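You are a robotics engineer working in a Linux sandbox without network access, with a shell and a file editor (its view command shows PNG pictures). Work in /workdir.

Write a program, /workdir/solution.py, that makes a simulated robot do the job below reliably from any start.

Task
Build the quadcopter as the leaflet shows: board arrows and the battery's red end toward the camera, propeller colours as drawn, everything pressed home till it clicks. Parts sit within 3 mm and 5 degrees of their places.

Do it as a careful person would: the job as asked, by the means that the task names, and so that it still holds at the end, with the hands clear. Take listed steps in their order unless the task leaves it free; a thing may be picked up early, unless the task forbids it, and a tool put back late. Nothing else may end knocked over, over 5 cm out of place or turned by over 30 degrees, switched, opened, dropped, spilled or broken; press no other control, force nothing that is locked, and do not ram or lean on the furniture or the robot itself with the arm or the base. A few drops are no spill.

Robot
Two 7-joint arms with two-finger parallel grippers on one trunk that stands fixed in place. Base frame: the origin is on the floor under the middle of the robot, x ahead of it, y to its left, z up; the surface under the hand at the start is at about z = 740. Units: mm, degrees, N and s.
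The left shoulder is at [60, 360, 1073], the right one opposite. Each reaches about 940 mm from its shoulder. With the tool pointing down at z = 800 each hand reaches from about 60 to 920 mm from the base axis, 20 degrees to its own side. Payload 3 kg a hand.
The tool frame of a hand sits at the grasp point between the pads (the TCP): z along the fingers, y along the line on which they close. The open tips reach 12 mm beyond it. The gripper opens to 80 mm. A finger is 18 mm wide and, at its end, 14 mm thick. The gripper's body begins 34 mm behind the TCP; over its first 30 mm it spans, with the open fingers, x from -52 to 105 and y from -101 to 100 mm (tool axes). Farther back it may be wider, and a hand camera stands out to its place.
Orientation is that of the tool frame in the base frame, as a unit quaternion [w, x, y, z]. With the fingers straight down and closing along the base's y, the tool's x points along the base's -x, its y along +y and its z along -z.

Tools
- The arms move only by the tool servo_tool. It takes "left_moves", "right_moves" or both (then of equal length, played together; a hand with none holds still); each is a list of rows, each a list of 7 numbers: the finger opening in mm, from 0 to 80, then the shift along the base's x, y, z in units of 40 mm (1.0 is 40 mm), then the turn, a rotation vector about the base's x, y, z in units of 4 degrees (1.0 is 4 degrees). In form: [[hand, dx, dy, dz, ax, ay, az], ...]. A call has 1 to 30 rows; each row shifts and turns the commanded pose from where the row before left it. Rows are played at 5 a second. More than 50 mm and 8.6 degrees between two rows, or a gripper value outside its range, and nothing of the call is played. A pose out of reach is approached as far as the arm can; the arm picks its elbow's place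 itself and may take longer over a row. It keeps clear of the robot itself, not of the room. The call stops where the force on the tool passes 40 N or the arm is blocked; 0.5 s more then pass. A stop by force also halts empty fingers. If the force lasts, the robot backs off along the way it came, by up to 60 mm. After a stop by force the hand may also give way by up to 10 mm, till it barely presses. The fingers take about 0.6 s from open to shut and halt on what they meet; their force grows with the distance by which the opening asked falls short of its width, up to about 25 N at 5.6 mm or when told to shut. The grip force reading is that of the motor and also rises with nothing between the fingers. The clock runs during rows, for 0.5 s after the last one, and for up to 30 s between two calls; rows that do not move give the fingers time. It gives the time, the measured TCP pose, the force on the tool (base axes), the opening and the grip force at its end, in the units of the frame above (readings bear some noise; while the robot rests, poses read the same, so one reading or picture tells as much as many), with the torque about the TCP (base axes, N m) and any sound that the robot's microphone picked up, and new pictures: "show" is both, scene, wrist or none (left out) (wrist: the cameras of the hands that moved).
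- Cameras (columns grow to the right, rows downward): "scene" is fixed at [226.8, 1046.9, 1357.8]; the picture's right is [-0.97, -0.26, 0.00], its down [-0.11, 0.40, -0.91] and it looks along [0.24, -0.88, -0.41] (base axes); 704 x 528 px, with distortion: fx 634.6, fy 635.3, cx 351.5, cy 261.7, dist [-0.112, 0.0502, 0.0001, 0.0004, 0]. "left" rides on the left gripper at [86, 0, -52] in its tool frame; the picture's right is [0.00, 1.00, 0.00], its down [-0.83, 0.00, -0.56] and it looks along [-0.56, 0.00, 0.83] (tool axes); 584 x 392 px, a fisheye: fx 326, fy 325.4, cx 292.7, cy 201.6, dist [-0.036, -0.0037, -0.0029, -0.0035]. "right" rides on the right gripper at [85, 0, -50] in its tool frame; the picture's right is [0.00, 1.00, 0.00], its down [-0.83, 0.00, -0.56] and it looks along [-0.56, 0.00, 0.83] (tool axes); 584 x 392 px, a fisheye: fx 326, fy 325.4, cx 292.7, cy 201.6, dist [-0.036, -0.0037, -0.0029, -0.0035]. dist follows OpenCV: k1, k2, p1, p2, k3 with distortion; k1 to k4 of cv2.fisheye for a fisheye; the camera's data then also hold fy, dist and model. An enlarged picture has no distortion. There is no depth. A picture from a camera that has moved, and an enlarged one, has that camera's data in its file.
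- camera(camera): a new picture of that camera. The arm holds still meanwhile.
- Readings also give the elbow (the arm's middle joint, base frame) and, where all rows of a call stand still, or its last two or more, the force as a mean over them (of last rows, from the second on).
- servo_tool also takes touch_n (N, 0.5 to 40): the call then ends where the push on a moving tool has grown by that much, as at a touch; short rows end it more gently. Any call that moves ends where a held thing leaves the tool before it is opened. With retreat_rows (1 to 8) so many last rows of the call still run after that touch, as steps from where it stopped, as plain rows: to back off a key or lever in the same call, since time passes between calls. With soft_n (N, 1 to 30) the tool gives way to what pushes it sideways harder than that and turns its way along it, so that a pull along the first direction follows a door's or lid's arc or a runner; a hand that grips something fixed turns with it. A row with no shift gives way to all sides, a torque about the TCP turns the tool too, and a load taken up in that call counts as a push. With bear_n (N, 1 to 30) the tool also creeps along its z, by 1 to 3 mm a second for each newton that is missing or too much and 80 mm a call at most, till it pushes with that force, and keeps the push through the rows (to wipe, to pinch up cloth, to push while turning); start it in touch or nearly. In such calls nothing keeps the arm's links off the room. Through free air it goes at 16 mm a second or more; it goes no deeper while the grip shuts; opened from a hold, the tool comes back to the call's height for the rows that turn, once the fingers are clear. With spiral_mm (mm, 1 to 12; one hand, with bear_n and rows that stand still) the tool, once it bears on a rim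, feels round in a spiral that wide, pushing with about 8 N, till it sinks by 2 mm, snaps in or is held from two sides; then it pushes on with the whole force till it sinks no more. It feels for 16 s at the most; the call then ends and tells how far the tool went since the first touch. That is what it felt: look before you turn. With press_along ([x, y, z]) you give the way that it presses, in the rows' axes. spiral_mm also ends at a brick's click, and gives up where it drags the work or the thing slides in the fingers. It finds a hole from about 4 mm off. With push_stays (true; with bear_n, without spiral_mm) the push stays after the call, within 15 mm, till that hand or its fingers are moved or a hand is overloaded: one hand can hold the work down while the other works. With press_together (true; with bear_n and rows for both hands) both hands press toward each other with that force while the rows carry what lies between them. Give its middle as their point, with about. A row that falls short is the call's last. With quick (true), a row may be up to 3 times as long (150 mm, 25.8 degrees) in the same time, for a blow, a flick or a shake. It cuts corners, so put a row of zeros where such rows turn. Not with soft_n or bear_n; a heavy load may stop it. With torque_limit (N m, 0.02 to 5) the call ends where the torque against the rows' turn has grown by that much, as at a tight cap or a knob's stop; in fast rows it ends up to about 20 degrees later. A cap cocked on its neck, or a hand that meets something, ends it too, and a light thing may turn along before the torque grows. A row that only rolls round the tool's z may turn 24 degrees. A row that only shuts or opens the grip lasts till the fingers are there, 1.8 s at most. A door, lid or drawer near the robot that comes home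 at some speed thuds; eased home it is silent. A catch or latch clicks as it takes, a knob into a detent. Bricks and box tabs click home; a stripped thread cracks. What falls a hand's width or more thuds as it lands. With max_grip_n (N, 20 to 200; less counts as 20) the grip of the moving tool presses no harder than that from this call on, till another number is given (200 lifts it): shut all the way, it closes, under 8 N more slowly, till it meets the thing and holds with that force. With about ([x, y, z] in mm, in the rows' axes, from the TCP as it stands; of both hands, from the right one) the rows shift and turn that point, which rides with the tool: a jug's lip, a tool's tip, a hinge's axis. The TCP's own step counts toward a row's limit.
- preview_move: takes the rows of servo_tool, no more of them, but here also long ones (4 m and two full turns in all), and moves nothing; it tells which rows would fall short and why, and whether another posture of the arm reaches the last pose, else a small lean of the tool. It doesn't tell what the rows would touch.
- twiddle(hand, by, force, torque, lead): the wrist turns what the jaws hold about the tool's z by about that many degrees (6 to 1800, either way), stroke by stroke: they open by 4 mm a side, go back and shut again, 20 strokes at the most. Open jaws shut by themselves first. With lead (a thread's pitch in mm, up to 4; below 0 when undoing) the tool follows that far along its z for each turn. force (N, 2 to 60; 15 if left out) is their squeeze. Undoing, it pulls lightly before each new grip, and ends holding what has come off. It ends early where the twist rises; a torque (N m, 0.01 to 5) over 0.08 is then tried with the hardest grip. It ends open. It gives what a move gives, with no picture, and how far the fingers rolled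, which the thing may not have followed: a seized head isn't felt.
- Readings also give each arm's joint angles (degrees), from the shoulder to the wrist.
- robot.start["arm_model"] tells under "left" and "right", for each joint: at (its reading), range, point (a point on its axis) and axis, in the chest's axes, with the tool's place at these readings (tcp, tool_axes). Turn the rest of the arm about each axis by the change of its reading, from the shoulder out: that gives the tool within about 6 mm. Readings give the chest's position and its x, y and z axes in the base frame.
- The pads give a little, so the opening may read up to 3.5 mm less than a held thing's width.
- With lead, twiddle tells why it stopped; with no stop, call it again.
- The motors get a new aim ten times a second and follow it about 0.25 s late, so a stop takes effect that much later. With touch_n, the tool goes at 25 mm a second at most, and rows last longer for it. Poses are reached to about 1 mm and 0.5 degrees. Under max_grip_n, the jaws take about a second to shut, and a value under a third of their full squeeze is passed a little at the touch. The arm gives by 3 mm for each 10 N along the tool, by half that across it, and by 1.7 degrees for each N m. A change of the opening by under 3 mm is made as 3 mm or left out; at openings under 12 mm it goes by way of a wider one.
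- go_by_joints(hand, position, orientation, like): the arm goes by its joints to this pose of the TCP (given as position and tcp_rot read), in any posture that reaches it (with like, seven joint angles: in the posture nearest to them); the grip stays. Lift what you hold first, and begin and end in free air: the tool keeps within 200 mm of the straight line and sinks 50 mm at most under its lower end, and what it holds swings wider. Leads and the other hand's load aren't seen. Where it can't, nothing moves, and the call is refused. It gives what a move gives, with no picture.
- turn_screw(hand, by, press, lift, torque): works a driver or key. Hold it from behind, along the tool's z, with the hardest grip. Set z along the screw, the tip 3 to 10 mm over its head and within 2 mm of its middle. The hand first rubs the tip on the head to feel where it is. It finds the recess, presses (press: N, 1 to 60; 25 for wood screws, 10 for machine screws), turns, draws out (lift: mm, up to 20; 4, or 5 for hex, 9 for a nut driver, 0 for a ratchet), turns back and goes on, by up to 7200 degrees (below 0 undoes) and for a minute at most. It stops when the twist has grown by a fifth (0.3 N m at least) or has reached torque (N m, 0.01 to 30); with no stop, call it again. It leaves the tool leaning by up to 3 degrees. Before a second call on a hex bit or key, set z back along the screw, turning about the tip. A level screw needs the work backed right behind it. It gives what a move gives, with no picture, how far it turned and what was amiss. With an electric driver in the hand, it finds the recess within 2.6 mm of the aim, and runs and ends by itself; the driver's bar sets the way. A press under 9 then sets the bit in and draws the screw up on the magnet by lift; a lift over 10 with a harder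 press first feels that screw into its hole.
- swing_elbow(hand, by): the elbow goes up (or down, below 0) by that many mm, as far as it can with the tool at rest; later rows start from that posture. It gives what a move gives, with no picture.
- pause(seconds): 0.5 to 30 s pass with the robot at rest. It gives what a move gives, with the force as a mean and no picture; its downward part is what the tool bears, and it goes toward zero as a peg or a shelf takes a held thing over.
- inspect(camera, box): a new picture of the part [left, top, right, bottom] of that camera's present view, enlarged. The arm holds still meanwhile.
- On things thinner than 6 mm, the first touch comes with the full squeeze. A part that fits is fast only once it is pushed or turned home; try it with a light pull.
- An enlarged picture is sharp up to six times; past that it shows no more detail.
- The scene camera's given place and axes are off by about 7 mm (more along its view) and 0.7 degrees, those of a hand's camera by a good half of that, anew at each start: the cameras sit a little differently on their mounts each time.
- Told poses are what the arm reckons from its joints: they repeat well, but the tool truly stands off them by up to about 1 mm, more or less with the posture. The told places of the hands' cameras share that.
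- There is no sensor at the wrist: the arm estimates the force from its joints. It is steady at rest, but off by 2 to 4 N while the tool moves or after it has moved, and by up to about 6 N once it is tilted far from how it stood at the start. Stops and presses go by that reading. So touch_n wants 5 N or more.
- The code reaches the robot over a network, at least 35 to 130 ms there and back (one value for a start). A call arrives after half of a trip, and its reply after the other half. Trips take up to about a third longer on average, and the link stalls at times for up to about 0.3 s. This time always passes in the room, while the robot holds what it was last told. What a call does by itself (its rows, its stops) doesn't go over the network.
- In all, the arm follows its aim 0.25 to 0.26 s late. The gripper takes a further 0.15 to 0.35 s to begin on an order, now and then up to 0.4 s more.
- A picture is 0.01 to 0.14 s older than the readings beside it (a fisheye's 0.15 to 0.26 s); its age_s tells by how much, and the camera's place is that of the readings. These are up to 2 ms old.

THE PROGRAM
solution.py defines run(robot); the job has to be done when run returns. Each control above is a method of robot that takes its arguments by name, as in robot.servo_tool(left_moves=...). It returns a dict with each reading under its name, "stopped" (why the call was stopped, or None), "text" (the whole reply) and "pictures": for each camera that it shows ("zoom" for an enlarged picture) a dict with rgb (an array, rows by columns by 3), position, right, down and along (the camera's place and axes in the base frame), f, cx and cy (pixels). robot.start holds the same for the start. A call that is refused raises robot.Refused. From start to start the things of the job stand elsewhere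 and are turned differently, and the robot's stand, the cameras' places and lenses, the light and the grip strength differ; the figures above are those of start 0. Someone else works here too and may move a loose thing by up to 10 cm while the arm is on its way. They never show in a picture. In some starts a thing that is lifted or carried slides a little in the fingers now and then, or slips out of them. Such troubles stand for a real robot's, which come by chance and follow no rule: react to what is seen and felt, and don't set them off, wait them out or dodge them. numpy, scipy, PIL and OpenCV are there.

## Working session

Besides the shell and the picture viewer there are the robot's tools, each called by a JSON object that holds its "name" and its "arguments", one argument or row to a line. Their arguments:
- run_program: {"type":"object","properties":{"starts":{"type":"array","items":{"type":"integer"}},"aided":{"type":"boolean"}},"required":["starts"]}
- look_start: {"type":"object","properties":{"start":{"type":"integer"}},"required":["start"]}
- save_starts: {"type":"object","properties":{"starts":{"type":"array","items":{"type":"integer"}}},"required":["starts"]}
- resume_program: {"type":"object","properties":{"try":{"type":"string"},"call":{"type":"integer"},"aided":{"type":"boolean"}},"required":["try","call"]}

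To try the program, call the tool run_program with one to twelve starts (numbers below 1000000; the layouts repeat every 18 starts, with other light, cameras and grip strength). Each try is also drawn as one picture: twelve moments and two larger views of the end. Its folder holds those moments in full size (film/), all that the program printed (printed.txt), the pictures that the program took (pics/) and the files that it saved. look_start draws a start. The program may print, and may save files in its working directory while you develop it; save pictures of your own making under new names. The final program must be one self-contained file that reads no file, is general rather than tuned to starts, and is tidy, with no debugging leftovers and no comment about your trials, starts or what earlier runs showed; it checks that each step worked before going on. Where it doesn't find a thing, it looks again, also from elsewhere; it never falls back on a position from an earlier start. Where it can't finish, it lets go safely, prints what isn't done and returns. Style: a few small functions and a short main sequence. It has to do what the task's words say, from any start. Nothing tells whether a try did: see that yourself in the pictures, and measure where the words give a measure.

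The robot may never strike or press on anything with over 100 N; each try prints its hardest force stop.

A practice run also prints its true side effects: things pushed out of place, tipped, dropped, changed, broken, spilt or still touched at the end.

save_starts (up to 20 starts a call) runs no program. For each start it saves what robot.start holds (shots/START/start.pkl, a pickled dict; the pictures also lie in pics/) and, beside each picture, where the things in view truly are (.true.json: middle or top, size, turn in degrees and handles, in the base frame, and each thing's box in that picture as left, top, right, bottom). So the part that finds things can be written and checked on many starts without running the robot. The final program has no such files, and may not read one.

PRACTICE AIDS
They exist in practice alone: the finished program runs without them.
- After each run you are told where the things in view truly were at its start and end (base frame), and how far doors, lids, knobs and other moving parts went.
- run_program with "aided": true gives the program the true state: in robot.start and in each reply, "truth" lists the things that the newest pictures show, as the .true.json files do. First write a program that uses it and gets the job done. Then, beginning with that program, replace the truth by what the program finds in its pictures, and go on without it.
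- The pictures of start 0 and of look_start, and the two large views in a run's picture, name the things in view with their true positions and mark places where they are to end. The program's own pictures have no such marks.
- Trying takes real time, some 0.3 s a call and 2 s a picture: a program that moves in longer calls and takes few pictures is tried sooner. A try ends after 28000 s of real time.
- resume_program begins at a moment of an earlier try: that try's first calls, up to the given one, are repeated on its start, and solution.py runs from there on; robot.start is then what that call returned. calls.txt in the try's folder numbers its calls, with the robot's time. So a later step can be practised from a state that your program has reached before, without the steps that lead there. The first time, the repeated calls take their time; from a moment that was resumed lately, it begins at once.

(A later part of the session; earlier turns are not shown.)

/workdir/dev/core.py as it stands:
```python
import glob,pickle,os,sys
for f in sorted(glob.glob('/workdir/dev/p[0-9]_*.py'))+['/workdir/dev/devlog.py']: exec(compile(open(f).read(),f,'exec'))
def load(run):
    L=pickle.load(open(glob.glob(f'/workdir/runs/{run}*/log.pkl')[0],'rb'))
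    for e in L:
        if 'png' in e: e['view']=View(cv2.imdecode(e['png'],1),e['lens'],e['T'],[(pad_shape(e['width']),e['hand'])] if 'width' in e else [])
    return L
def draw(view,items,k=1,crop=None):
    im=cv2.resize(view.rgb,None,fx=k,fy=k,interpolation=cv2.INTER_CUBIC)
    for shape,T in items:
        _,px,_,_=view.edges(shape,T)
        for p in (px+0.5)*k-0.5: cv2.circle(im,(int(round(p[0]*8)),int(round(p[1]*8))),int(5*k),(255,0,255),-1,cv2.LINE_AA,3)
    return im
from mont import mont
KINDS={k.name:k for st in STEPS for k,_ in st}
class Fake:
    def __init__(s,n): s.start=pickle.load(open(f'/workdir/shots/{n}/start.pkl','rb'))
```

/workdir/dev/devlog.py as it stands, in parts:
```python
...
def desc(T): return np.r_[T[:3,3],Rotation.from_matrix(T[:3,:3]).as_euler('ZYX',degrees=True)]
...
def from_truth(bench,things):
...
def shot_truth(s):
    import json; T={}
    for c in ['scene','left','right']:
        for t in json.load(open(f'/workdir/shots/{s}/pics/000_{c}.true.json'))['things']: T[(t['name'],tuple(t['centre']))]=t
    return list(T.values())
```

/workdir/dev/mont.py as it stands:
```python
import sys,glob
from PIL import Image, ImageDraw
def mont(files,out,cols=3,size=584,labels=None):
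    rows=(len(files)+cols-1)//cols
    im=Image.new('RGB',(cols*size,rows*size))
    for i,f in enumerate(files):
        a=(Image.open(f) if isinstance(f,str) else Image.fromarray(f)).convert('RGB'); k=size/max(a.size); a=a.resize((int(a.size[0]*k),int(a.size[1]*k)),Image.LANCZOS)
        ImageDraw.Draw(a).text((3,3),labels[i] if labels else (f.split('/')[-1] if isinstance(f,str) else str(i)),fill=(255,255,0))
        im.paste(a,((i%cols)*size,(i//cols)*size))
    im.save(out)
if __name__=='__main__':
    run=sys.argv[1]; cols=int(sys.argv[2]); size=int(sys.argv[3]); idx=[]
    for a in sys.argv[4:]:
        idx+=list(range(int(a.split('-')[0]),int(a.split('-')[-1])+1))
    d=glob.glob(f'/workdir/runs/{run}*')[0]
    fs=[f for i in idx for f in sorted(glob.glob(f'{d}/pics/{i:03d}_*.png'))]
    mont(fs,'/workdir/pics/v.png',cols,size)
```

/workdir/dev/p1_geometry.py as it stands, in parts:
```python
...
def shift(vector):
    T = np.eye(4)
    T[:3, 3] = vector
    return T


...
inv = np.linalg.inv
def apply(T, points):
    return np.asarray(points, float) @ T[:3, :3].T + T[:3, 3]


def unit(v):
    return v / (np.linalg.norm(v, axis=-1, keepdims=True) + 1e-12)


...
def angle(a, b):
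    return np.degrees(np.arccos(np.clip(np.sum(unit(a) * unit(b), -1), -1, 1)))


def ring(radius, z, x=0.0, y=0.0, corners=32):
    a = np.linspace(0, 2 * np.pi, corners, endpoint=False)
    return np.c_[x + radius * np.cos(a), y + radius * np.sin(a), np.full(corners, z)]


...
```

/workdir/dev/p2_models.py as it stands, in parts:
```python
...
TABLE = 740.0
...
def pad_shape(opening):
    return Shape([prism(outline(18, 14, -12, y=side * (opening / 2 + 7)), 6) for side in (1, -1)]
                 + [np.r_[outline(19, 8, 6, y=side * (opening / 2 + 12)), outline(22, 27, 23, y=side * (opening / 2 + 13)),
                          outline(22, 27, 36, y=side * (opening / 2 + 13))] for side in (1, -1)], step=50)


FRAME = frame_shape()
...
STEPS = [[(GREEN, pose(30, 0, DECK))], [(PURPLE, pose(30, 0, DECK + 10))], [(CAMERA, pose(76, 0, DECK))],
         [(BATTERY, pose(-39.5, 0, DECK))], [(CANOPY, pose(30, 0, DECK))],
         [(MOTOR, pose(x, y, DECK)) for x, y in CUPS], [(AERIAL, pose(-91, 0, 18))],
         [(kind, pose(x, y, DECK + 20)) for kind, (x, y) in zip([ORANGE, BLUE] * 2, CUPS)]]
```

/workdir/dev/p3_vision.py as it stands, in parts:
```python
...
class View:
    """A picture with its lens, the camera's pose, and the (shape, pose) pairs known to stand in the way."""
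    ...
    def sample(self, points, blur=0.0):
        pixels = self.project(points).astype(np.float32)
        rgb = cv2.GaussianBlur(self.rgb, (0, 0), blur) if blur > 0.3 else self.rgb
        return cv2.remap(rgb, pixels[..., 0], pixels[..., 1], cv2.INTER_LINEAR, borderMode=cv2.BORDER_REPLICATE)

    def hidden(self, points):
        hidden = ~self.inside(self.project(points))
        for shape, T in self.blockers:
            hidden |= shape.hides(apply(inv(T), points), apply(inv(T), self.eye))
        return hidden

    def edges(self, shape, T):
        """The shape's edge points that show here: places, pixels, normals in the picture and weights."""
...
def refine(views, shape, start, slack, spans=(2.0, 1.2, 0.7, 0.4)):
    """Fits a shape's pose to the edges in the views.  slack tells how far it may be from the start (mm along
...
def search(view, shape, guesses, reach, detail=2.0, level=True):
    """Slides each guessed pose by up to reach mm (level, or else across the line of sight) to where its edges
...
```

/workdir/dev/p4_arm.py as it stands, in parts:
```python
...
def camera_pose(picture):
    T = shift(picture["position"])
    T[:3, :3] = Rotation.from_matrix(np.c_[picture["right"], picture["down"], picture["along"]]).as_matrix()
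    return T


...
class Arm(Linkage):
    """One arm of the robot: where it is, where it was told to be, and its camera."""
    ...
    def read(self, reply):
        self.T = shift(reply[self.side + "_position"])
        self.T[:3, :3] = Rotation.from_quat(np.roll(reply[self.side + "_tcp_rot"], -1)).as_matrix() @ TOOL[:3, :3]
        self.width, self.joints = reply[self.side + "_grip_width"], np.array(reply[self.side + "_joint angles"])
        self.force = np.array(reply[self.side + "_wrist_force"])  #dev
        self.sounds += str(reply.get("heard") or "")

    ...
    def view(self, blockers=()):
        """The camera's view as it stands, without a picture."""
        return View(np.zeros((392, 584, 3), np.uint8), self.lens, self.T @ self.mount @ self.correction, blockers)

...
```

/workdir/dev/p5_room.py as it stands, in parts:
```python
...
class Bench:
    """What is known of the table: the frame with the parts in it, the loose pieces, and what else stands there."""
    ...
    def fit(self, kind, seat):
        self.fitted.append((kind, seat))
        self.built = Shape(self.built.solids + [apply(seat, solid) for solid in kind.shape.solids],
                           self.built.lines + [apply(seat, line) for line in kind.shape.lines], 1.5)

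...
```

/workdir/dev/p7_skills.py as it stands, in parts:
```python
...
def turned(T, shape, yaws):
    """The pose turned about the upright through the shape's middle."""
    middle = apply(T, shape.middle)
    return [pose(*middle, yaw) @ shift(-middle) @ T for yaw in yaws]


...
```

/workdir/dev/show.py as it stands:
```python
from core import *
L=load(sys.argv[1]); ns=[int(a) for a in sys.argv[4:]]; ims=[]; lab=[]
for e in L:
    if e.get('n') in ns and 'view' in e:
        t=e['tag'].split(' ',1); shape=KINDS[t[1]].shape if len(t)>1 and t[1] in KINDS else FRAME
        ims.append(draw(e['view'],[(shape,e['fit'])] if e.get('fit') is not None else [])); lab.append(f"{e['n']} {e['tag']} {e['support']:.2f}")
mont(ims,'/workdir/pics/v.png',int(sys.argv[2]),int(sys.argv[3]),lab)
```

```bash
cd /workdir/dev && cat > a.py <<'E'
from core import *
PAL=dict(mat=(60,79,65),wood=(165,130,88),slate=(70,88,108),red=(150,42,34),orange=(220,110,45),yellow=(215,188,45),blue=(52,130,200),purple=(95,55,135),green=(48,100,45),black=(40,38,38),grey=(140,140,140),white=(230,230,230))
def feat(c):
    a=np.log(np.asarray(c,np.float32)+8); return a-0.8*a.mean(-1,keepdims=True)
def lab(rgb):
    c=rgb.reshape(-1,3).astype(float); c=c[(c[:,1]>c[:,0]*1.05)&(c[:,1]>c[:,2]*1.02)]; g=np.array(PAL['mat'])/np.median(c,0)
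    f=feat(cv2.GaussianBlur(rgb,(0,0),0.8)*g); return np.argmin(np.stack([((f-p)**2).sum(-1) for p in feat(list(PAL.values()))]),0)
ims=[]
for r in ('011_start2','011_start16'):
    L=load(r); S=[e for e in L if e['tag']=='survey']
    ims+=[S[i]['view'].rgb for i in (2,5)]
for s,k in [(1,'left'),(8,'right'),(5,'left'),(11,'right'),(14,'left')]: ims.append(Fake(s).start['pictures'][k]['rgb'])
col=np.array(list(PAL.values()),np.uint8); col[8]=0,255,0; col[9]=0
ims=[col[lab(i)] for i in ims]
im=np.vstack([np.hstack(ims[i:i+3]) for i in (0,3,6)]); cv2.imwrite('/workdir/pics/v.png',im[...,::-1])
for s in (0,1,8,16):
  print([t for t in shot_truth(s) if 'leaf' in t['name'] or 'peg' in t['name']])
for e in S: print([t for t in e['truth'] if 'leaf' in t['name']])
E
python3 a.py | cut -c1-500
```

```text
[{'name': 'long peg board', 'centre': [710.0, 176.0, 755.0], 'size': [120.0, 160.0, 31.0], 'yaw': -90.0, 'tilt': 0, 'foot_top_z': [740.0, 771.0], 'box': [487, 182, 561, 258]}]
[{'name': 'long peg board', 'centre': [679.0, 346.0, 755.0], 'size': [120.0, 160.0, 31.0], 'yaw': -76.0, 'tilt': 0, 'foot_top_z': [740.0, 771.0], 'box': [543, 107, 608, 209]}]
[{'name': 'short peg board', 'centre': [700.0, -129.0, 755.0], 'size': [120.0, 105.0, 31.0], 'yaw': -85.0, 'tilt': 0, 'foot_top_z': [740.0, 771.0], 'box': [275, 132, 399, 229]}]
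[{'name': 'long peg board', 'centre': [547.0, 373.0, 755.0], 'size': [120.0, 160.0, 31.0], 'yaw': -94.0, 'tilt': 0, 'foot_top_z': [740.0, 771.0], 'box': [536, -10, 632, 132]}]
[]
[]
[{'name': 'leaflet', 'centre': [913.0, 71.0, 873.0], 'size': [420.0, 193.0, 265.0], 'yaw': -89.0, 'tilt': 0, 'foot_top_z': [740.0, 1005.0]}]
[]
[]
[]
[]
[]
```

View /workdir/pics/v.png

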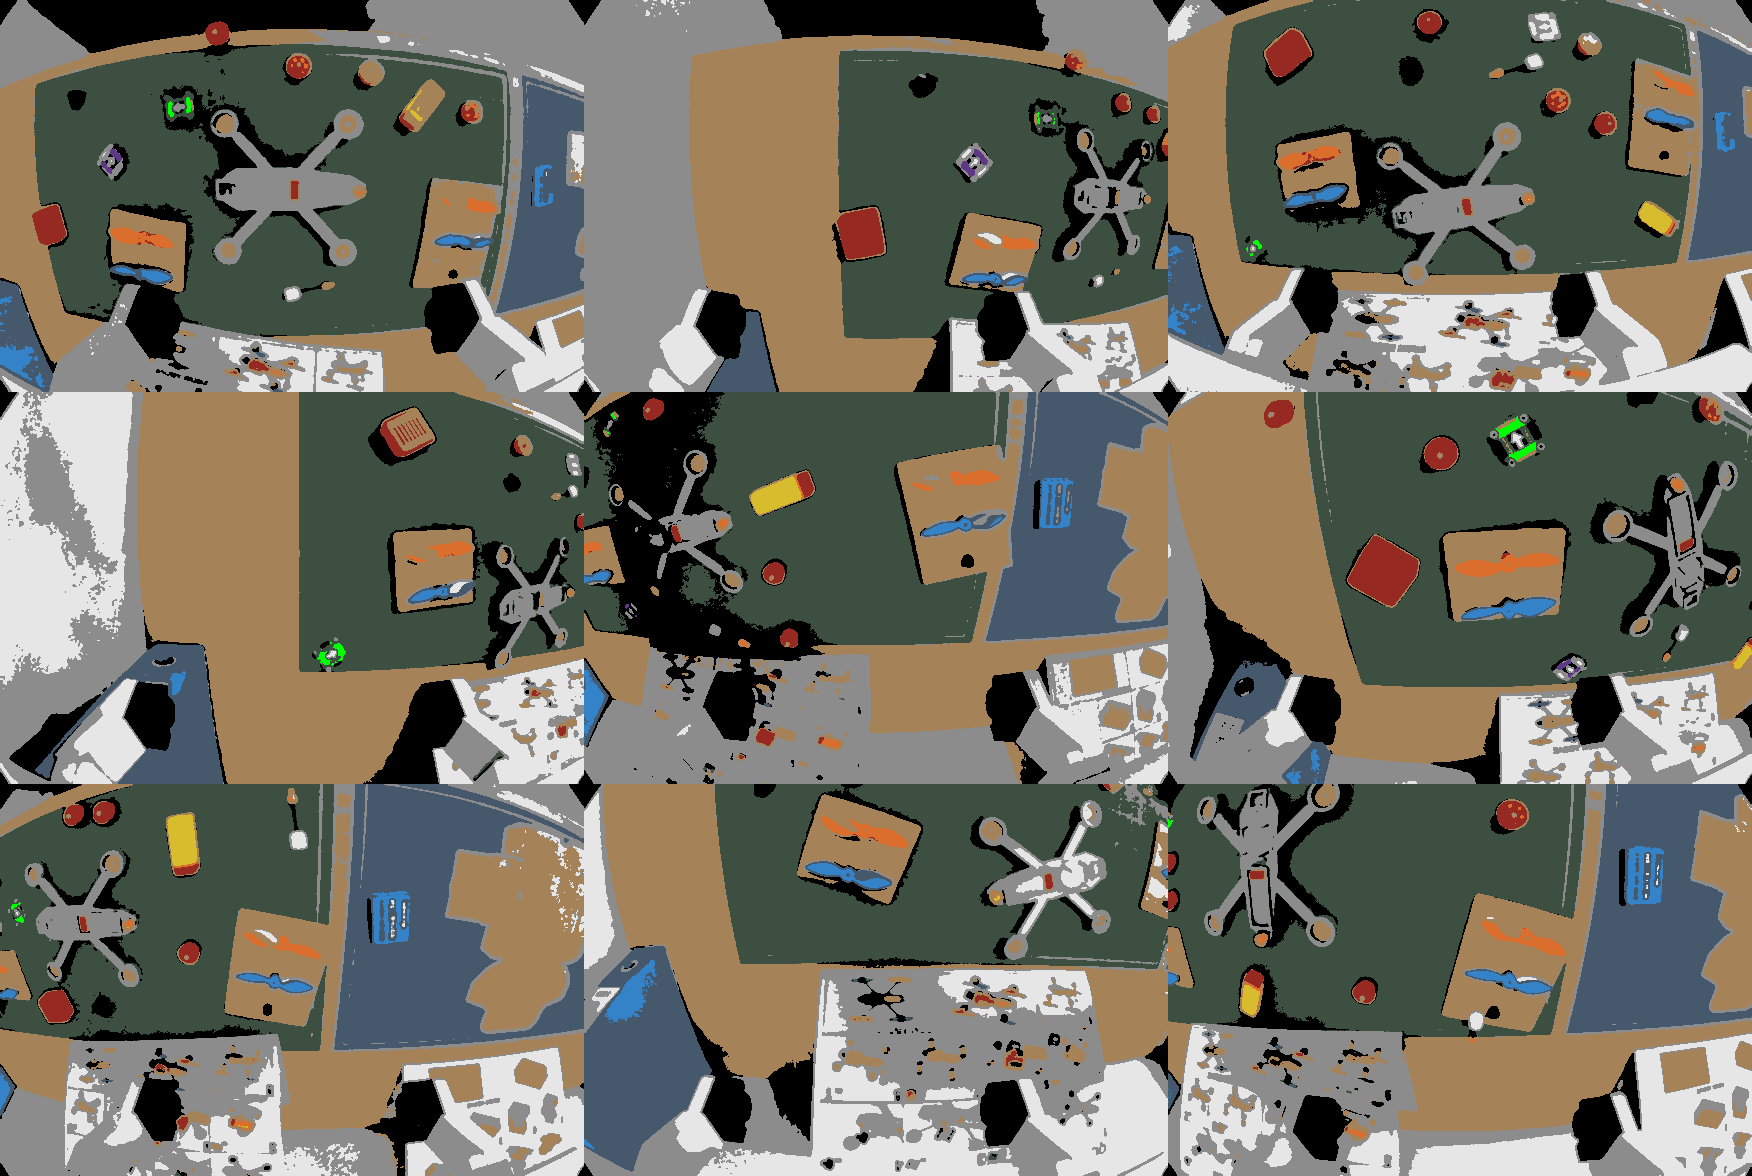

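```bash
cd /workdir/dev && cat > a.py <<'E'
from core import *
for s in range(18):
  print(s,[(t['centre'],t['size'],t['yaw'],t['tilt']) for t in shot_truth(s) if 'aerial' in t['name']])
L=load('011_start16')
for e in L:
    if e['tag']=='calib':
        v=e['view']; print(round(e['support'],2),desc(inv(e['start'])@e['fit']))
        import time; t=time.time()
        S=e['start']; ray=unit(S[:3,3]-v.eye)
        G=[shift(ray*d)@T for d in (0,-9,9) for T in turned(S,FRAME,(0,-4,4))]
        m=search(v,FRAME,G,25,1.0)
        for sc,T in m[:2]:
            T2,su=refine([v],FRAME,T,[15,15,15,3,3,3],(4,3,2,1.2,.7,.4)); print('   ',round(sc,2),desc(inv(S)@T),round(su,2),desc(inv(S)@T2),time.time()-t)
E
python3 a.py | cut -c1-200
```

```text
0 [([494.0, 136.0, 747.0], [18.0, 18.0, 71.0], 47.0, 85)]
1 [([869.0, 12.0, 747.0], [18.0, 18.0, 71.0], 129.0, 85)]
2 [([801.0, 83.0, 747.0], [18.0, 18.0, 71.0], 176.0, 85)]
3 [([407.0, 288.0, 747.0], [18.0, 18.0, 71.0], 76.0, 85)]
4 [([508.0, 164.0, 747.0], [18.0, 18.0, 71.0], 116.0, 85)]
5 [([532.0, 252.0, 747.0], [18.0, 18.0, 71.0], 114.0, 85)]
6 [([419.0, 377.0, 747.0], [18.0, 18.0, 71.0], 166.0, 85)]
7 [([775.0, 187.0, 747.0], [18.0, 18.0, 71.0], -11.0, 85)]
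8 [([816.0, 143.0, 747.0], [18.0, 18.0, 71.0], -75.0, 85)]
9 [([719.0, 31.0, 747.0], [18.0, 18.0, 71.0], -92.0, 85)]
10 [([713.0, 121.0, 747.0], [18.0, 18.0, 71.0], 98.0, 85)]
11 [([409.0, 316.0, 747.0], [18.0, 18.0, 71.0], -4.0, 85)]
12 [([763.0, 46.0, 752.0], [18.0, 18.0, 71.0], 107.0, 96)]
13 [([756.0, 296.0, 747.0], [18.0, 18.0, 71.0], 117.0, 85)]
14 [([865.0, 185.0, 754.0], [18.0, 18.0, 71.0], 37.0, 71)]
15 [([636.0, 288.0, 747.0], [18.0, 18.0, 71.0], -110.0, 85)]
16 [([497.0, 137.0, 747.0], [18.0, 18.0, 71.0], 3.0, 85)]
17 [([552.0, 224.0, 747.0], [18.0, 18.0, 71.0], 92.0, 85)]
0.55 [ 2.71 -6.92 -4.97 -0.84 -0.13 -0.18]
    0.69 [ 3.45 -5.45 -8.55  0.    0.    0.  ] 0.72 [ 3.58 -5.77 -9.62 -0.82  0.23 -0.16] 0.36835241317749023
    0.56 [ 1.84 -7.75  0.    0.    0.    0.  ] 0.71 [ 3.58 -5.76 -9.63 -0.82  0.23 -0.16] 0.5547218322753906
0.52 [ 9.77 -1.06 -1.27 -1.05 -1.15 -0.96]
    0.62 [ 7.09  1.92 -7.61  0.    0.    0.  ] 0.72 [  6.21   3.76 -10.41  -0.83   0.09  -0.08] 0.3677709102630615
    0.55 [ 9.86 -2.01  0.    0.    0.    0.  ] 0.72 [  6.21   3.77 -10.43  -0.83   0.1   -0.07] 0.5579910278320312
0.44 [-0.74 -9.32 -2.06 -0.62 -0.71  0.07]
    0.61 [ 2.22 -6.05 -6.18  0.    0.    0.  ] 0.79 [  6.45  -2.38 -10.49  -0.74   0.33  -0.02] 0.37221598625183105
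    0.51 [ -2.43 -10.67   0.     0.     0.     0.  ] 0.65 [ 4.24 -4.01 -8.11 -0.61  0.6   0.02] 0.5651743412017822
0.52 [-8.87 -0.59 -1.   -0.4   1.27  2.06]
    0.65 [-4.53 -3.01 -7.6   0.    0.    0.  ] 0.73 [ -3.46  -4.24 -10.35  -0.89   0.19   0.1 ] 0.3595750331878662
    0.57 [-8.67 -0.55  0.    0.    0.    0.  ] 0.73 [ -3.46  -4.24 -10.35  -0.88   0.2    0.1 ] 0.5534141063690186
```

```bash
cd /workdir/dev && cat > a.py <<'E'
from core import *
MAT=np.array([60,79,65],np.float32)
CELL=2
CELLS=np.stack(np.meshgrid(np.arange(150,1250,CELL),np.arange(-900,800,CELL),[TABLE+12],indexing='ij'),-1)[:,:,0]+[0.5,0.5,0]
COL=dict(red=(-15,15,.3,1,0,99),orange=(15,42,.6,1,0,99),yellow=(42,70,.35,1,0,99),blue=(188,216,.45,1,0,99),purple=(240,310,.12,1,0,99),green=(85,128,.38,1,0,99),black=(-40,320,0,.2,0,.72),white=(-40,320,0,.22,1.3,99),mat=(100,170,.12,.4,0,99))
class Plan:
    def __init__(s,view):
        rgb=view.sample(CELLS,0.6).astype(np.float32)
        co=CELLS[::4,::4]; s.shown=cv2.resize((~view.hidden(co.reshape(-1,3))).reshape(co.shape[:2]).astype(np.uint8),CELLS.shape[1::-1],interpolation=cv2.INTER_NEAREST)>0
        mid=rgb[s.shown&(np.hypot(CELLS[...,0]-600,CELLS[...,1])<330)]
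        mid=mid[(mid[:,1]>1.05*mid[:,0])&(mid[:,1]>1.02*mid[:,2])]
        s.rgb=rgb*MAT/np.median(mid,0)
        h,s.s,s.v=cv2.split(cv2.cvtColor(s.rgb,cv2.COLOR_RGB2HSV)); s.h=(h+40)%360-40
        s.rel=s.v/(cv2.medianBlur(np.clip(s.v,0,255).astype(np.uint8),41)+1.)
    def mask(s,c):
        return (s.shown&(s.h>=c[0])&(s.h<=c[1])&(s.s>=c[2])&(s.s<=c[3])&(s.rel>=c[4])&(s.rel<=c[5])).astype(np.float32)
    def spots(s,c,size):
        m=s.mask(c); heat=cv2.GaussianBlur(m,(0,0),size/CELL)-1.5*cv2.GaussianBlur(m,(0,0),2.2*size/CELL)
        near=cv2.blur(s.mask(COL['mat']),(101,101))>0.08
        pk=(heat>=cv2.dilate(heat,np.ones((int(size)*2+1,)*2)))&(heat>0.02)&near
        o=np.argsort(-heat[pk]); return list(zip(heat[pk][o],CELLS[pk][o]))
K={'green':('green',11,(0,0,6)),'purple':('purple',11,(0,0,6)),'camera':('black',7,(3,0,15)),'battery':('yellow',13,(-6,0,18)),'canopy':('red',20,(0,0,22)),'motor':('red',9,(0,0,15)),'orange':('orange',20,(0,0,5)),'blue':('blue',20,(0,0,5)),'frame':('white',40,(0,0,16)),'aerial':('white',6,(0,0,35))}
if __name__=='__main__':
  V=[]
  for r in ('011_start2','011_start16'):
    L=load(r); S=[e for e in L if e['tag']=='survey']; tr=list({(t['name'],tuple(t['centre'])):t for e in S for t in e['truth']}.values())
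    V+=[(r,e['view'],tr) for e in S]
  for s in range(18):
    for k in ('left','right'):
        p=Fake(s).start['pictures'][k]; a=Arm(Fake(s),k); V.append((s,View(p['rgb'],p,camera_pose(p),[(pad_shape(80),a.T)]),shot_truth(s)))
  R={k:([],[],[],[]) for k in K}; import time; t0=time.time()
  for s,v,tr in V:
    b=Bench([]); from_truth(b,tr); P=Plan(v)
    things=[(q.kind.name.split()[0],q.T) for q in b.loose]+[('frame',b.frame)]
    for k,(c,size,mark) in K.items():
        sp=[x for x in P.spots(COL[c],size) if angle(x[1]-v.eye,np.array([0,0,-1.]))<52]; used=set()
        for kk,T in things:
            if kk!=k or T is None: continue
            m=apply(T,mark); g=v.eye+(m-v.eye)*(752-v.eye[2])/(m[2]-v.eye[2])
            if v.hidden(ring(size*1.5,0,corners=6)+m).any() or angle(m-v.eye,np.array([0,0,-1.]))>48: continue
            d=[np.linalg.norm(x[1]-g) for x in sp]
            if d and min(d)<size+15+30*(k=='aerial'): i=int(np.argmin(d)); used.add(i); R[k][0].append(sp[i][0]); R[k][1].append(d[i]); R[k][3].append(sum(1 for j in range(i)))
            else: R[k][0].append(0); print('missed',s,k,m)
        R[k][2].extend(x[0] for i,x in enumerate(sp) if i not in used)
  print('time per view',(time.time()-t0)/len(V))
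  for k,(a,d,f,r) in R.items(): f=np.array(f); print(k,len(a),'heat',np.percentile(a,[0,10,50,100]),'dist',np.percentile(d,[50,90,100]).round(),'rank',np.percentile(r,[50,90,100]),'false/view >10%',round((f>np.percentile(a,10)).sum()/len(V),1),'>half',round((f>np.median(a)/2).sum()/len(V),1),'all',round(len(f)/len(V),1))
E
python3 a.py | cut -c1-200
```

```text
missed 011_start2 blue [649. 471. 745.]
missed 011_start2 frame [656.93  50.   756.  ]
missed 011_start2 frame [656.93  50.   756.  ]
missed 011_start2 camera [ 513.02 -258.72  755.  ]
missed 011_start16 frame [682.69  64.06 756.  ]
missed 011_start16 frame [682.69  64.06 756.  ]
missed 0 frame [571.42 -27.98 756.  ]
missed 2 frame [656.93  50.   756.  ]
missed 2 frame [656.93  50.   756.  ]
missed 4 frame [630.93  63.   756.  ]
missed 4 frame [630.93  63.   756.  ]
missed 5 frame [640.65 -51.98 756.  ]
missed 7 frame [607.1 116.9 756. ]
missed 10 frame [526.9  44.9 756. ]
missed 11 frame [595.63 113.76 756.  ]
missed 11 frame [595.63 113.76 756.  ]
missed 13 green [486. -83. 746.]
missed 13 frame [569.  90. 756.]
missed 14 frame [629.05 -54.37 756.  ]
missed 15 frame [651.51  35.03 756.  ]
missed 16 frame [682.69  64.06 756.  ]
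missed 16 frame [682.69  64.06 756.  ]
missed 17 frame [608.93  46.24 756.  ]
time per view 0.32699657403505766
green 29 heat [0.   0.06 0.09 0.16] dist [11. 17. 20.] rank [0. 0. 0.] false/view >10% 0.1 >half 0.2 all 0.4
purple 22 heat [0.03 0.14 0.2  0.26] dist [ 8. 15. 18.] rank [0. 0. 0.] false/view >10% 0.1 >half 0.1 all 0.4
camera 27 heat [0.   0.21 0.28 0.35] dist [ 7. 11. 17.] rank [0. 3. 9.] false/view >10% 5.2 >half 14.9 all 38.3
battery 21 heat [0.24 0.28 0.31 0.32] dist [ 8. 19. 22.] rank [0. 0. 0.] false/view >10% 0.1 >half 0.3 all 3.7
canopy 24 heat [0.29 0.34 0.36 0.37] dist [ 7. 13. 14.] rank [0. 0. 0.] false/view >10% 0.0 >half 0.8 all 4.7
motor 123 heat [0.25 0.32 0.36 0.38] dist [ 6. 11. 20.] rank [1. 3. 5.] false/view >10% 0.3 >half 2.1 all 5.7
orange 47 heat [0.12 0.15 0.18 0.25] dist [17. 25. 31.] rank [0. 1. 1.] false/view >10% 0.2 >half 0.3 all 2.0
blue 52 heat [0.   0.11 0.15 0.23] dist [20. 27. 30.] rank [0. 1. 2.] false/view >10% 0.2 >half 0.2 all 0.4
frame 42 heat [0.   0.   0.03 0.1 ] dist [48. 53. 54.] rank [0.  2.9 3. ] false/view >10% 2.7 >half 2.7 all 2.7
aerial 24 heat [0.05 0.31 0.35 0.37] dist [26. 30. 36.] rank [ 0.  0. 32.] false/view >10% 0.2 >half 9.9 all 32.9
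```

```bash
cd /workdir/dev && python3 - <<'E'
s=open('a.py').read()
s=s.replace("mat=(100,170,.12,.4,0,99))","mat=(100,170,.12,.4,0,99),wood=(20,45,.3,.62,0,99))")
s=s.replace("        near=cv2","        heat*=cv2.GaussianBlur(s.mask(COL['mat'])+s.mask(COL['wood']),(0,0),2.2*size/CELL)\n        near=cv2")
s=s.replace("heat>0.02","heat>0.012").replace("'frame':('white',40","'frame':('white',24").replace("size+15+30*(k=='aerial')","size+15+30*(k in('aerial','frame'))")
open('a.py','w').write(s)
E
python3 a.py | cut -c1-200
```

```text
missed 011_start2 blue [649. 471. 745.]
missed 011_start2 frame [656.93  50.   756.  ]
missed 011_start2 blue [649. 471. 745.]
missed 011_start2 frame [656.93  50.   756.  ]
missed 011_start2 frame [656.93  50.   756.  ]
missed 011_start2 camera [ 513.02 -258.72  755.  ]
missed 011_start16 battery [699.28 366.65 758.  ]
missed 011_start16 battery [699.28 366.65 758.  ]
missed 0 frame [571.42 -27.98 756.  ]
missed 1 frame [684.42 -30.98 756.  ]
missed 2 frame [656.93  50.   756.  ]
missed 4 frame [630.93  63.   756.  ]
missed 5 frame [640.65 -51.98 756.  ]
missed 7 frame [607.1 116.9 756. ]
missed 11 frame [595.63 113.76 756.  ]
missed 11 frame [595.63 113.76 756.  ]
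missed 13 green [486. -83. 746.]
missed 13 frame [569.  90. 756.]
time per view 0.36855703592300415
green 29 heat [0.   0.04 0.07 0.11] dist [11. 18. 20.] rank [0. 0. 0.] false/view >10% 0.0 >half 0.1 all 0.2
purple 22 heat [0.02 0.08 0.12 0.16] dist [10. 15. 18.] rank [0. 0. 0.] false/view >10% 0.1 >half 0.1 all 0.2
camera 27 heat [0.   0.15 0.2  0.27] dist [ 8. 13. 17.] rank [0.  2.5 4. ] false/view >10% 2.6 >half 8.7 all 35.4
battery 21 heat [0.   0.12 0.18 0.2 ] dist [14. 21. 27.] rank [0. 0. 0.] false/view >10% 0.2 >half 0.5 all 4.1
canopy 24 heat [0.16 0.2  0.23 0.26] dist [ 5. 14. 21.] rank [0. 0. 0.] false/view >10% 0.0 >half 1.5 all 4.7
motor 123 heat [0.11 0.16 0.22 0.26] dist [ 6. 10. 21.] rank [1. 3. 4.] false/view >10% 0.2 >half 0.6 all 4.2
orange 47 heat [0.08 0.09 0.13 0.16] dist [18. 27. 33.] rank [0. 1. 1.] false/view >10% 0.2 >half 0.3 all 2.1
blue 52 heat [0.   0.07 0.1  0.15] dist [21. 29. 32.] rank [0. 1. 1.] false/view >10% 0.1 >half 0.2 all 0.3
frame 43 heat [0.   0.   0.03 0.06] dist [60. 65. 67.] rank [2. 6. 8.] false/view >10% 5.8 >half 5.5 all 5.8
aerial 24 heat [0.03 0.14 0.21 0.25] dist [26. 32. 36.] rank [ 0.  0. 28.] false/view >10% 0.2 >half 0.6 all 27.9
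```

```bash
cd /workdir/dev && python3 - <<'E'
s=open('a.py').read()
s=s.replace("        heat*=cv2","        #heat*=cv2").replace("heat>0.012","heat>0.025").replace("np.uint8),41)","np.uint8),91)").replace("'frame':('white',24","'frame':('white',30").replace("white=(-40,320,0,.22,1.3,99)","white=(-40,320,0,.22,1.25,99)")
open('a.py','w').write(s)
E
python3 a.py | cut -c1-200
```

```text
missed 011_start2 blue [649. 471. 745.]
missed 011_start2 camera [ 513.02 -258.72  755.  ]
missed 13 green [486. -83. 746.]
time per view 0.263513234945444
green 29 heat [0.   0.06 0.09 0.16] dist [11. 17. 20.] rank [0. 0. 0.] false/view >10% 0.1 >half 0.2 all 0.3
purple 22 heat [0.03 0.14 0.2  0.26] dist [ 8. 15. 18.] rank [0. 0. 0.] false/view >10% 0.1 >half 0.1 all 0.3
camera 27 heat [0.   0.2  0.27 0.35] dist [ 8. 12. 17.] rank [1. 4. 9.] false/view >10% 5.1 >half 15.7 all 39.5
battery 21 heat [0.24 0.28 0.31 0.32] dist [ 8. 19. 22.] rank [0. 0. 0.] false/view >10% 0.1 >half 0.3 all 3.1
canopy 24 heat [0.29 0.34 0.36 0.37] dist [ 7. 13. 14.] rank [0. 0. 0.] false/view >10% 0.0 >half 0.8 all 4.6
motor 123 heat [0.25 0.32 0.36 0.38] dist [ 6. 11. 20.] rank [1. 3. 5.] false/view >10% 0.3 >half 2.1 all 5.5
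orange 47 heat [0.12 0.15 0.18 0.25] dist [17. 25. 31.] rank [0. 1. 1.] false/view >10% 0.2 >half 0.3 all 1.8
blue 52 heat [0.   0.11 0.15 0.23] dist [20. 27. 30.] rank [0. 1. 2.] false/view >10% 0.2 >half 0.2 all 0.4
frame 42 heat [0.14 0.16 0.19 0.22] dist [37. 45. 50.] rank [0.5 1.  3. ] false/view >10% 0.8 >half 1.7 all 2.9
aerial 24 heat [0.05 0.31 0.34 0.37] dist [26. 30. 36.] rank [ 0.  0. 35.] false/view >10% 0.1 >half 5.4 all 29.2
```

```bash
cd /workdir/dev && cat > b1.py <<'E'
from core import *
L=load('011_start2'); b=Bench([]); seats={k.name:s for st in STEPS for k,s in st}
for i,e in enumerate(L):
    if e['tag'].startswith('load'):
        k=KINDS[e['tag'][5:]]; F=L[i+1]['fit']; v=e['view']; v.blockers.append((k.shape,e['fit']))
        T,s=refine([v],b.built,F,[1.5,1.5,.1,.02,.02,.02],(2,1.2,.7,.4))
        T2,s2=refine([v],b.built,F,[1.5,1.5,3,.02,.02,.02],(2,1.2,.7,.4))
        H=e['hand'][:3,:3].T
        print(e['n'],k.name,e['side'],'close-wide in hand axes',H@(T-F)[:3,3],round(s,2),'free z',H@(T2-F)[:3,3],'len',round(v.edges(b.built,F)[3].sum()),'load in hand',desc(inv(e['hand'])@e['fit'])[:3],'tilt',H@e['fit'][:3,2]*57.3,'Fz',round(F[2,3],1))
    if e['tag'].startswith('seat'):
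        k=KINDS[e['tag'][5:]]; b.fit(k,inv(L[i-1]['fit'])@e['start'])
E
python3 b1.py | sed 's/  */ /g'
```

```text
49 green board left close-wide in hand axes [0.04 0.12 0.03] 0.82 free z [-0.03 0.12 0.19] len 526 load in hand [ -0.33 -0.25 -14.98] tilt [ 0.73 0.1 57.3 ] Fz 740.6
54 green board left close-wide in hand axes [-0.12 0.08 -0.01] 0.76 free z [-0.09 0.09 -0.06] len 412 load in hand [ -0.33 -0.25 -14.97] tilt [ 0.69 0.13 57.3 ] Fz 740.5
75 purple board right close-wide in hand axes [ 0.27 0.07 -0.06] 0.85 free z [ 0.41 0.06 -0.17] len 817 load in hand [ -0.87 0.29 -12.79] tilt [ 0.1 0.06 57.3 ] Fz 740.0
80 purple board right close-wide in hand axes [ 0.37 0.05 -0.17] 0.78 free z [ 0.75 0.01 -0.47] len 784 load in hand [ -0.87 0.28 -12.78] tilt [ 0.13 0.06 57.3 ] Fz 740.0
106 camera left close-wide in hand axes [ 1.41 0.18 -0. ] 0.71 free z [1.14 0.16 0.26] len 63 load in hand [ -2.38 -0.49 -16.83] tilt [ 0.65 0.03 57.3 ] Fz 741.0
109 camera left close-wide in hand axes [ 0.05 0.19 -0. ] 0.81 free z [ 0.11 0.19 -0.05] len 92 load in hand [ -0.45 -0.19 -17.75] tilt [ 0.35 0.02 57.3 ] Fz 740.7
129 battery right close-wide in hand axes [-0.25 0.15 -0.02] 0.79 free z [-0.18 0.16 -0.18] len 301 load in hand [ 1.59 0.26 -20.57] tilt [ 0.29 0.15 57.3 ] Fz 739.9
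132 battery right close-wide in hand axes [-0.11 0.15 -0.02] 0.78 free z [-0.04 0.15 -0.15] len 304 load in hand [ 1.23 0.28 -20.22] tilt [ 0.16 0.03 57.3 ] Fz 740.0
151 canopy right close-wide in hand axes [ 0.13 0.01 -0.03] 0.62 free z [ 0.28 -0.01 -0.22] len 917 load in hand [ 0.07 0.35 -19.22] tilt [-0.03 -0.14 57.3 ] Fz 739.9
156 canopy right close-wide in hand axes [ 0.2 0.02 -0. ] 0.7 free z [ 0.32 0.02 -0.12] len 738 load in hand [ 0.1 0.34 -19.21] tilt [-0.07 -0.12 57.3 ] Fz 739.9
176 motor right close-wide in hand axes [-0.09 0.01 -0. ] 0.9 free z [-0.02 0. -0.06] len 58 load in hand [ 2. 0.16 -19.86] tilt [-0.6 0.09 57.3 ] Fz 740.0
179 motor right close-wide in hand axes [-0.01 0.02 -0. ] 0.76 free z [0.49 0.11 0.19] len 123 load in hand [ 2.07 0.13 -19.91] tilt [-0.67 0.16 57.3 ] Fz 739.8
197 motor right close-wide in hand axes [ 0.09 0.32 -0.01] 0.9 free z [ 0.19 0.32 -0.1 ] len 102 load in hand [ 2.34 0.16 -19.2 ] tilt [-0.9 0.09 57.29] Fz 739.9
200 motor right close-wide in hand axes [-0.03 0.23 -0.03] 0.85 free z [ 0.5 0.2 -0.65] len 145 load in hand [ 2.42 0.01 -19.24] tilt [-0.97 0.39 57.29] Fz 740.0
221 motor left close-wide in hand axes [ 0.01 -0.07 -0.02] 0.94 free z [ 0.22 -0.07 -0.26] len 135 load in hand [ 1.92 -0.06 -20.8 ] tilt [-0.6 -0.27 57.3 ] Fz 740.6
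224 motor left close-wide in hand axes [ 0.19 0.03 -0.02] 0.91 free z [ 0.38 0.04 -0.27] len 138 load in hand [ 1.95 -0.08 -20.81] tilt [-0.59 -0.15 57.3 ] Fz 740.2
241 motor left close-wide in hand axes [-0.1 0.19 -0.03] 0.86 free z [ 0.02 0.19 -0.18] len 79 load in hand [ 4.13 -0.09 -21.72] tilt [-12.23 -0.32 55.98] Fz 740.3
246 motor left close-wide in hand axes [0.09 0.18 0.02] 0.84 free z [ 0.11 0.18 -0. ] len 136 load in hand [ 4.13 -0.11 -21.71] tilt [-12.31 -0.28 55.96] Fz 740.5
```

```bash
cd /workdir/dev && cat > b2.py <<'E'
from core import *
L=load('011_start2')
for i,e in enumerate(L):
    if e['tag'].startswith('piece') or e['tag']=='seat motor':
        k=KINDS[e['tag'].split(' ',1)[1]]; H=e['hand'][:3,:3].T; v=e['view']
        T,s=refine([v],k.shape,e['fit'],[5,5,5,.01,.01,3],(.7,.4,.3))
        print(e['n'],e['tag'],round(e['support'],2),'fit-truth (hand axes)',H@(e['fit']-e['start'])[:3,3],'z',e['fit'][2,3].round(2),'free',H@(T-e['fit'])[:3,3])
print([t for t in L[0]['truth'] if 'motor' in t['name']][:2])
E
python3 b2.py | sed 's/  */ /g'; python3 show.py 011_start2 3 500 171 176 197 216 241 256
```

```text
41 piece green board 0.9 fit-truth (hand axes) [ 1.47 -0.01 0.25] z 740.24 free [-0.02 0. 0.04]
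67 piece purple board 0.91 fit-truth (hand axes) [ 1.16 0.07 -0.24] z 739.76 free [ 0.03 -0. -0.03]
98 piece camera 0.89 fit-truth (hand axes) [ 2.46 0.35 -0.51] z 739.49 free [ 0.26 0.01 -0.33]
121 piece battery 0.97 fit-truth (hand axes) [-1.22 1.36 -0.01] z 739.98 free [-0.03 0. 0.03]
145 piece canopy 0.94 fit-truth (hand axes) [-0.57 -0.27 -0.12] z 739.88 free [ 0.01 -0. -0.02]
170 piece motor 0.88 fit-truth (hand axes) [-0.46 0.57 -1.12] z 738.88 free [ 0.31 -0.02 -0.45]
189 seat motor 0.93 fit-truth (hand axes) [ 0.55 -0.19 0.17] z 756.81 free [ 0.09 -0. -0.1 ]
191 piece motor 0.85 fit-truth (hand axes) [-0.16 -0.14 -0.96] z 739.04 free [ 0.35 -0.03 -0.51]
210 seat motor 0.95 fit-truth (hand axes) [0.75 0.52 0.24] z 756.45 free [ 0.12 -0.01 -0.14]
213 piece motor 0.9 fit-truth (hand axes) [ 2.15 0.24 -0.62] z 739.38 free [ 0.19 0.01 -0.28]
233 seat motor 0.96 fit-truth (hand axes) [ 1.33 0.07 -0.78] z 755.34 free [ 0.11 0.01 -0.13]
235 piece motor 0.94 fit-truth (hand axes) [ 2.82 0.18 -0.49] z 738.94 free [ 0.39 0.01 -0.49]
256 seat motor 0.97 fit-truth (hand axes) [ 0.54 0.35 -0.63] z 755.57 free [ 0.28 -0.01 -0.22]
259 piece aerial 0.34 fit-truth (hand axes) [-1.15 -7.64 -0.93] z 744.34 free [-0.03 -0.03 -0. ]
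[{'name': 'green motor board', 'centre': [549.0, -87.0, 745.0], 'size': [38.0, 38.0, 10.0], 'yaw': -84.0, 'tilt': 0, 'foot_top_z': [740.0, 750.0]}, {'name': 'quadcopter motor', 'centre': [504.0, 67.0, 754.0], 'size': [28.0, 28.0, 29.0], 'yaw': -150.0, 'tilt': 0, 'foot_top_z': [740.0, 769.0]}]
```

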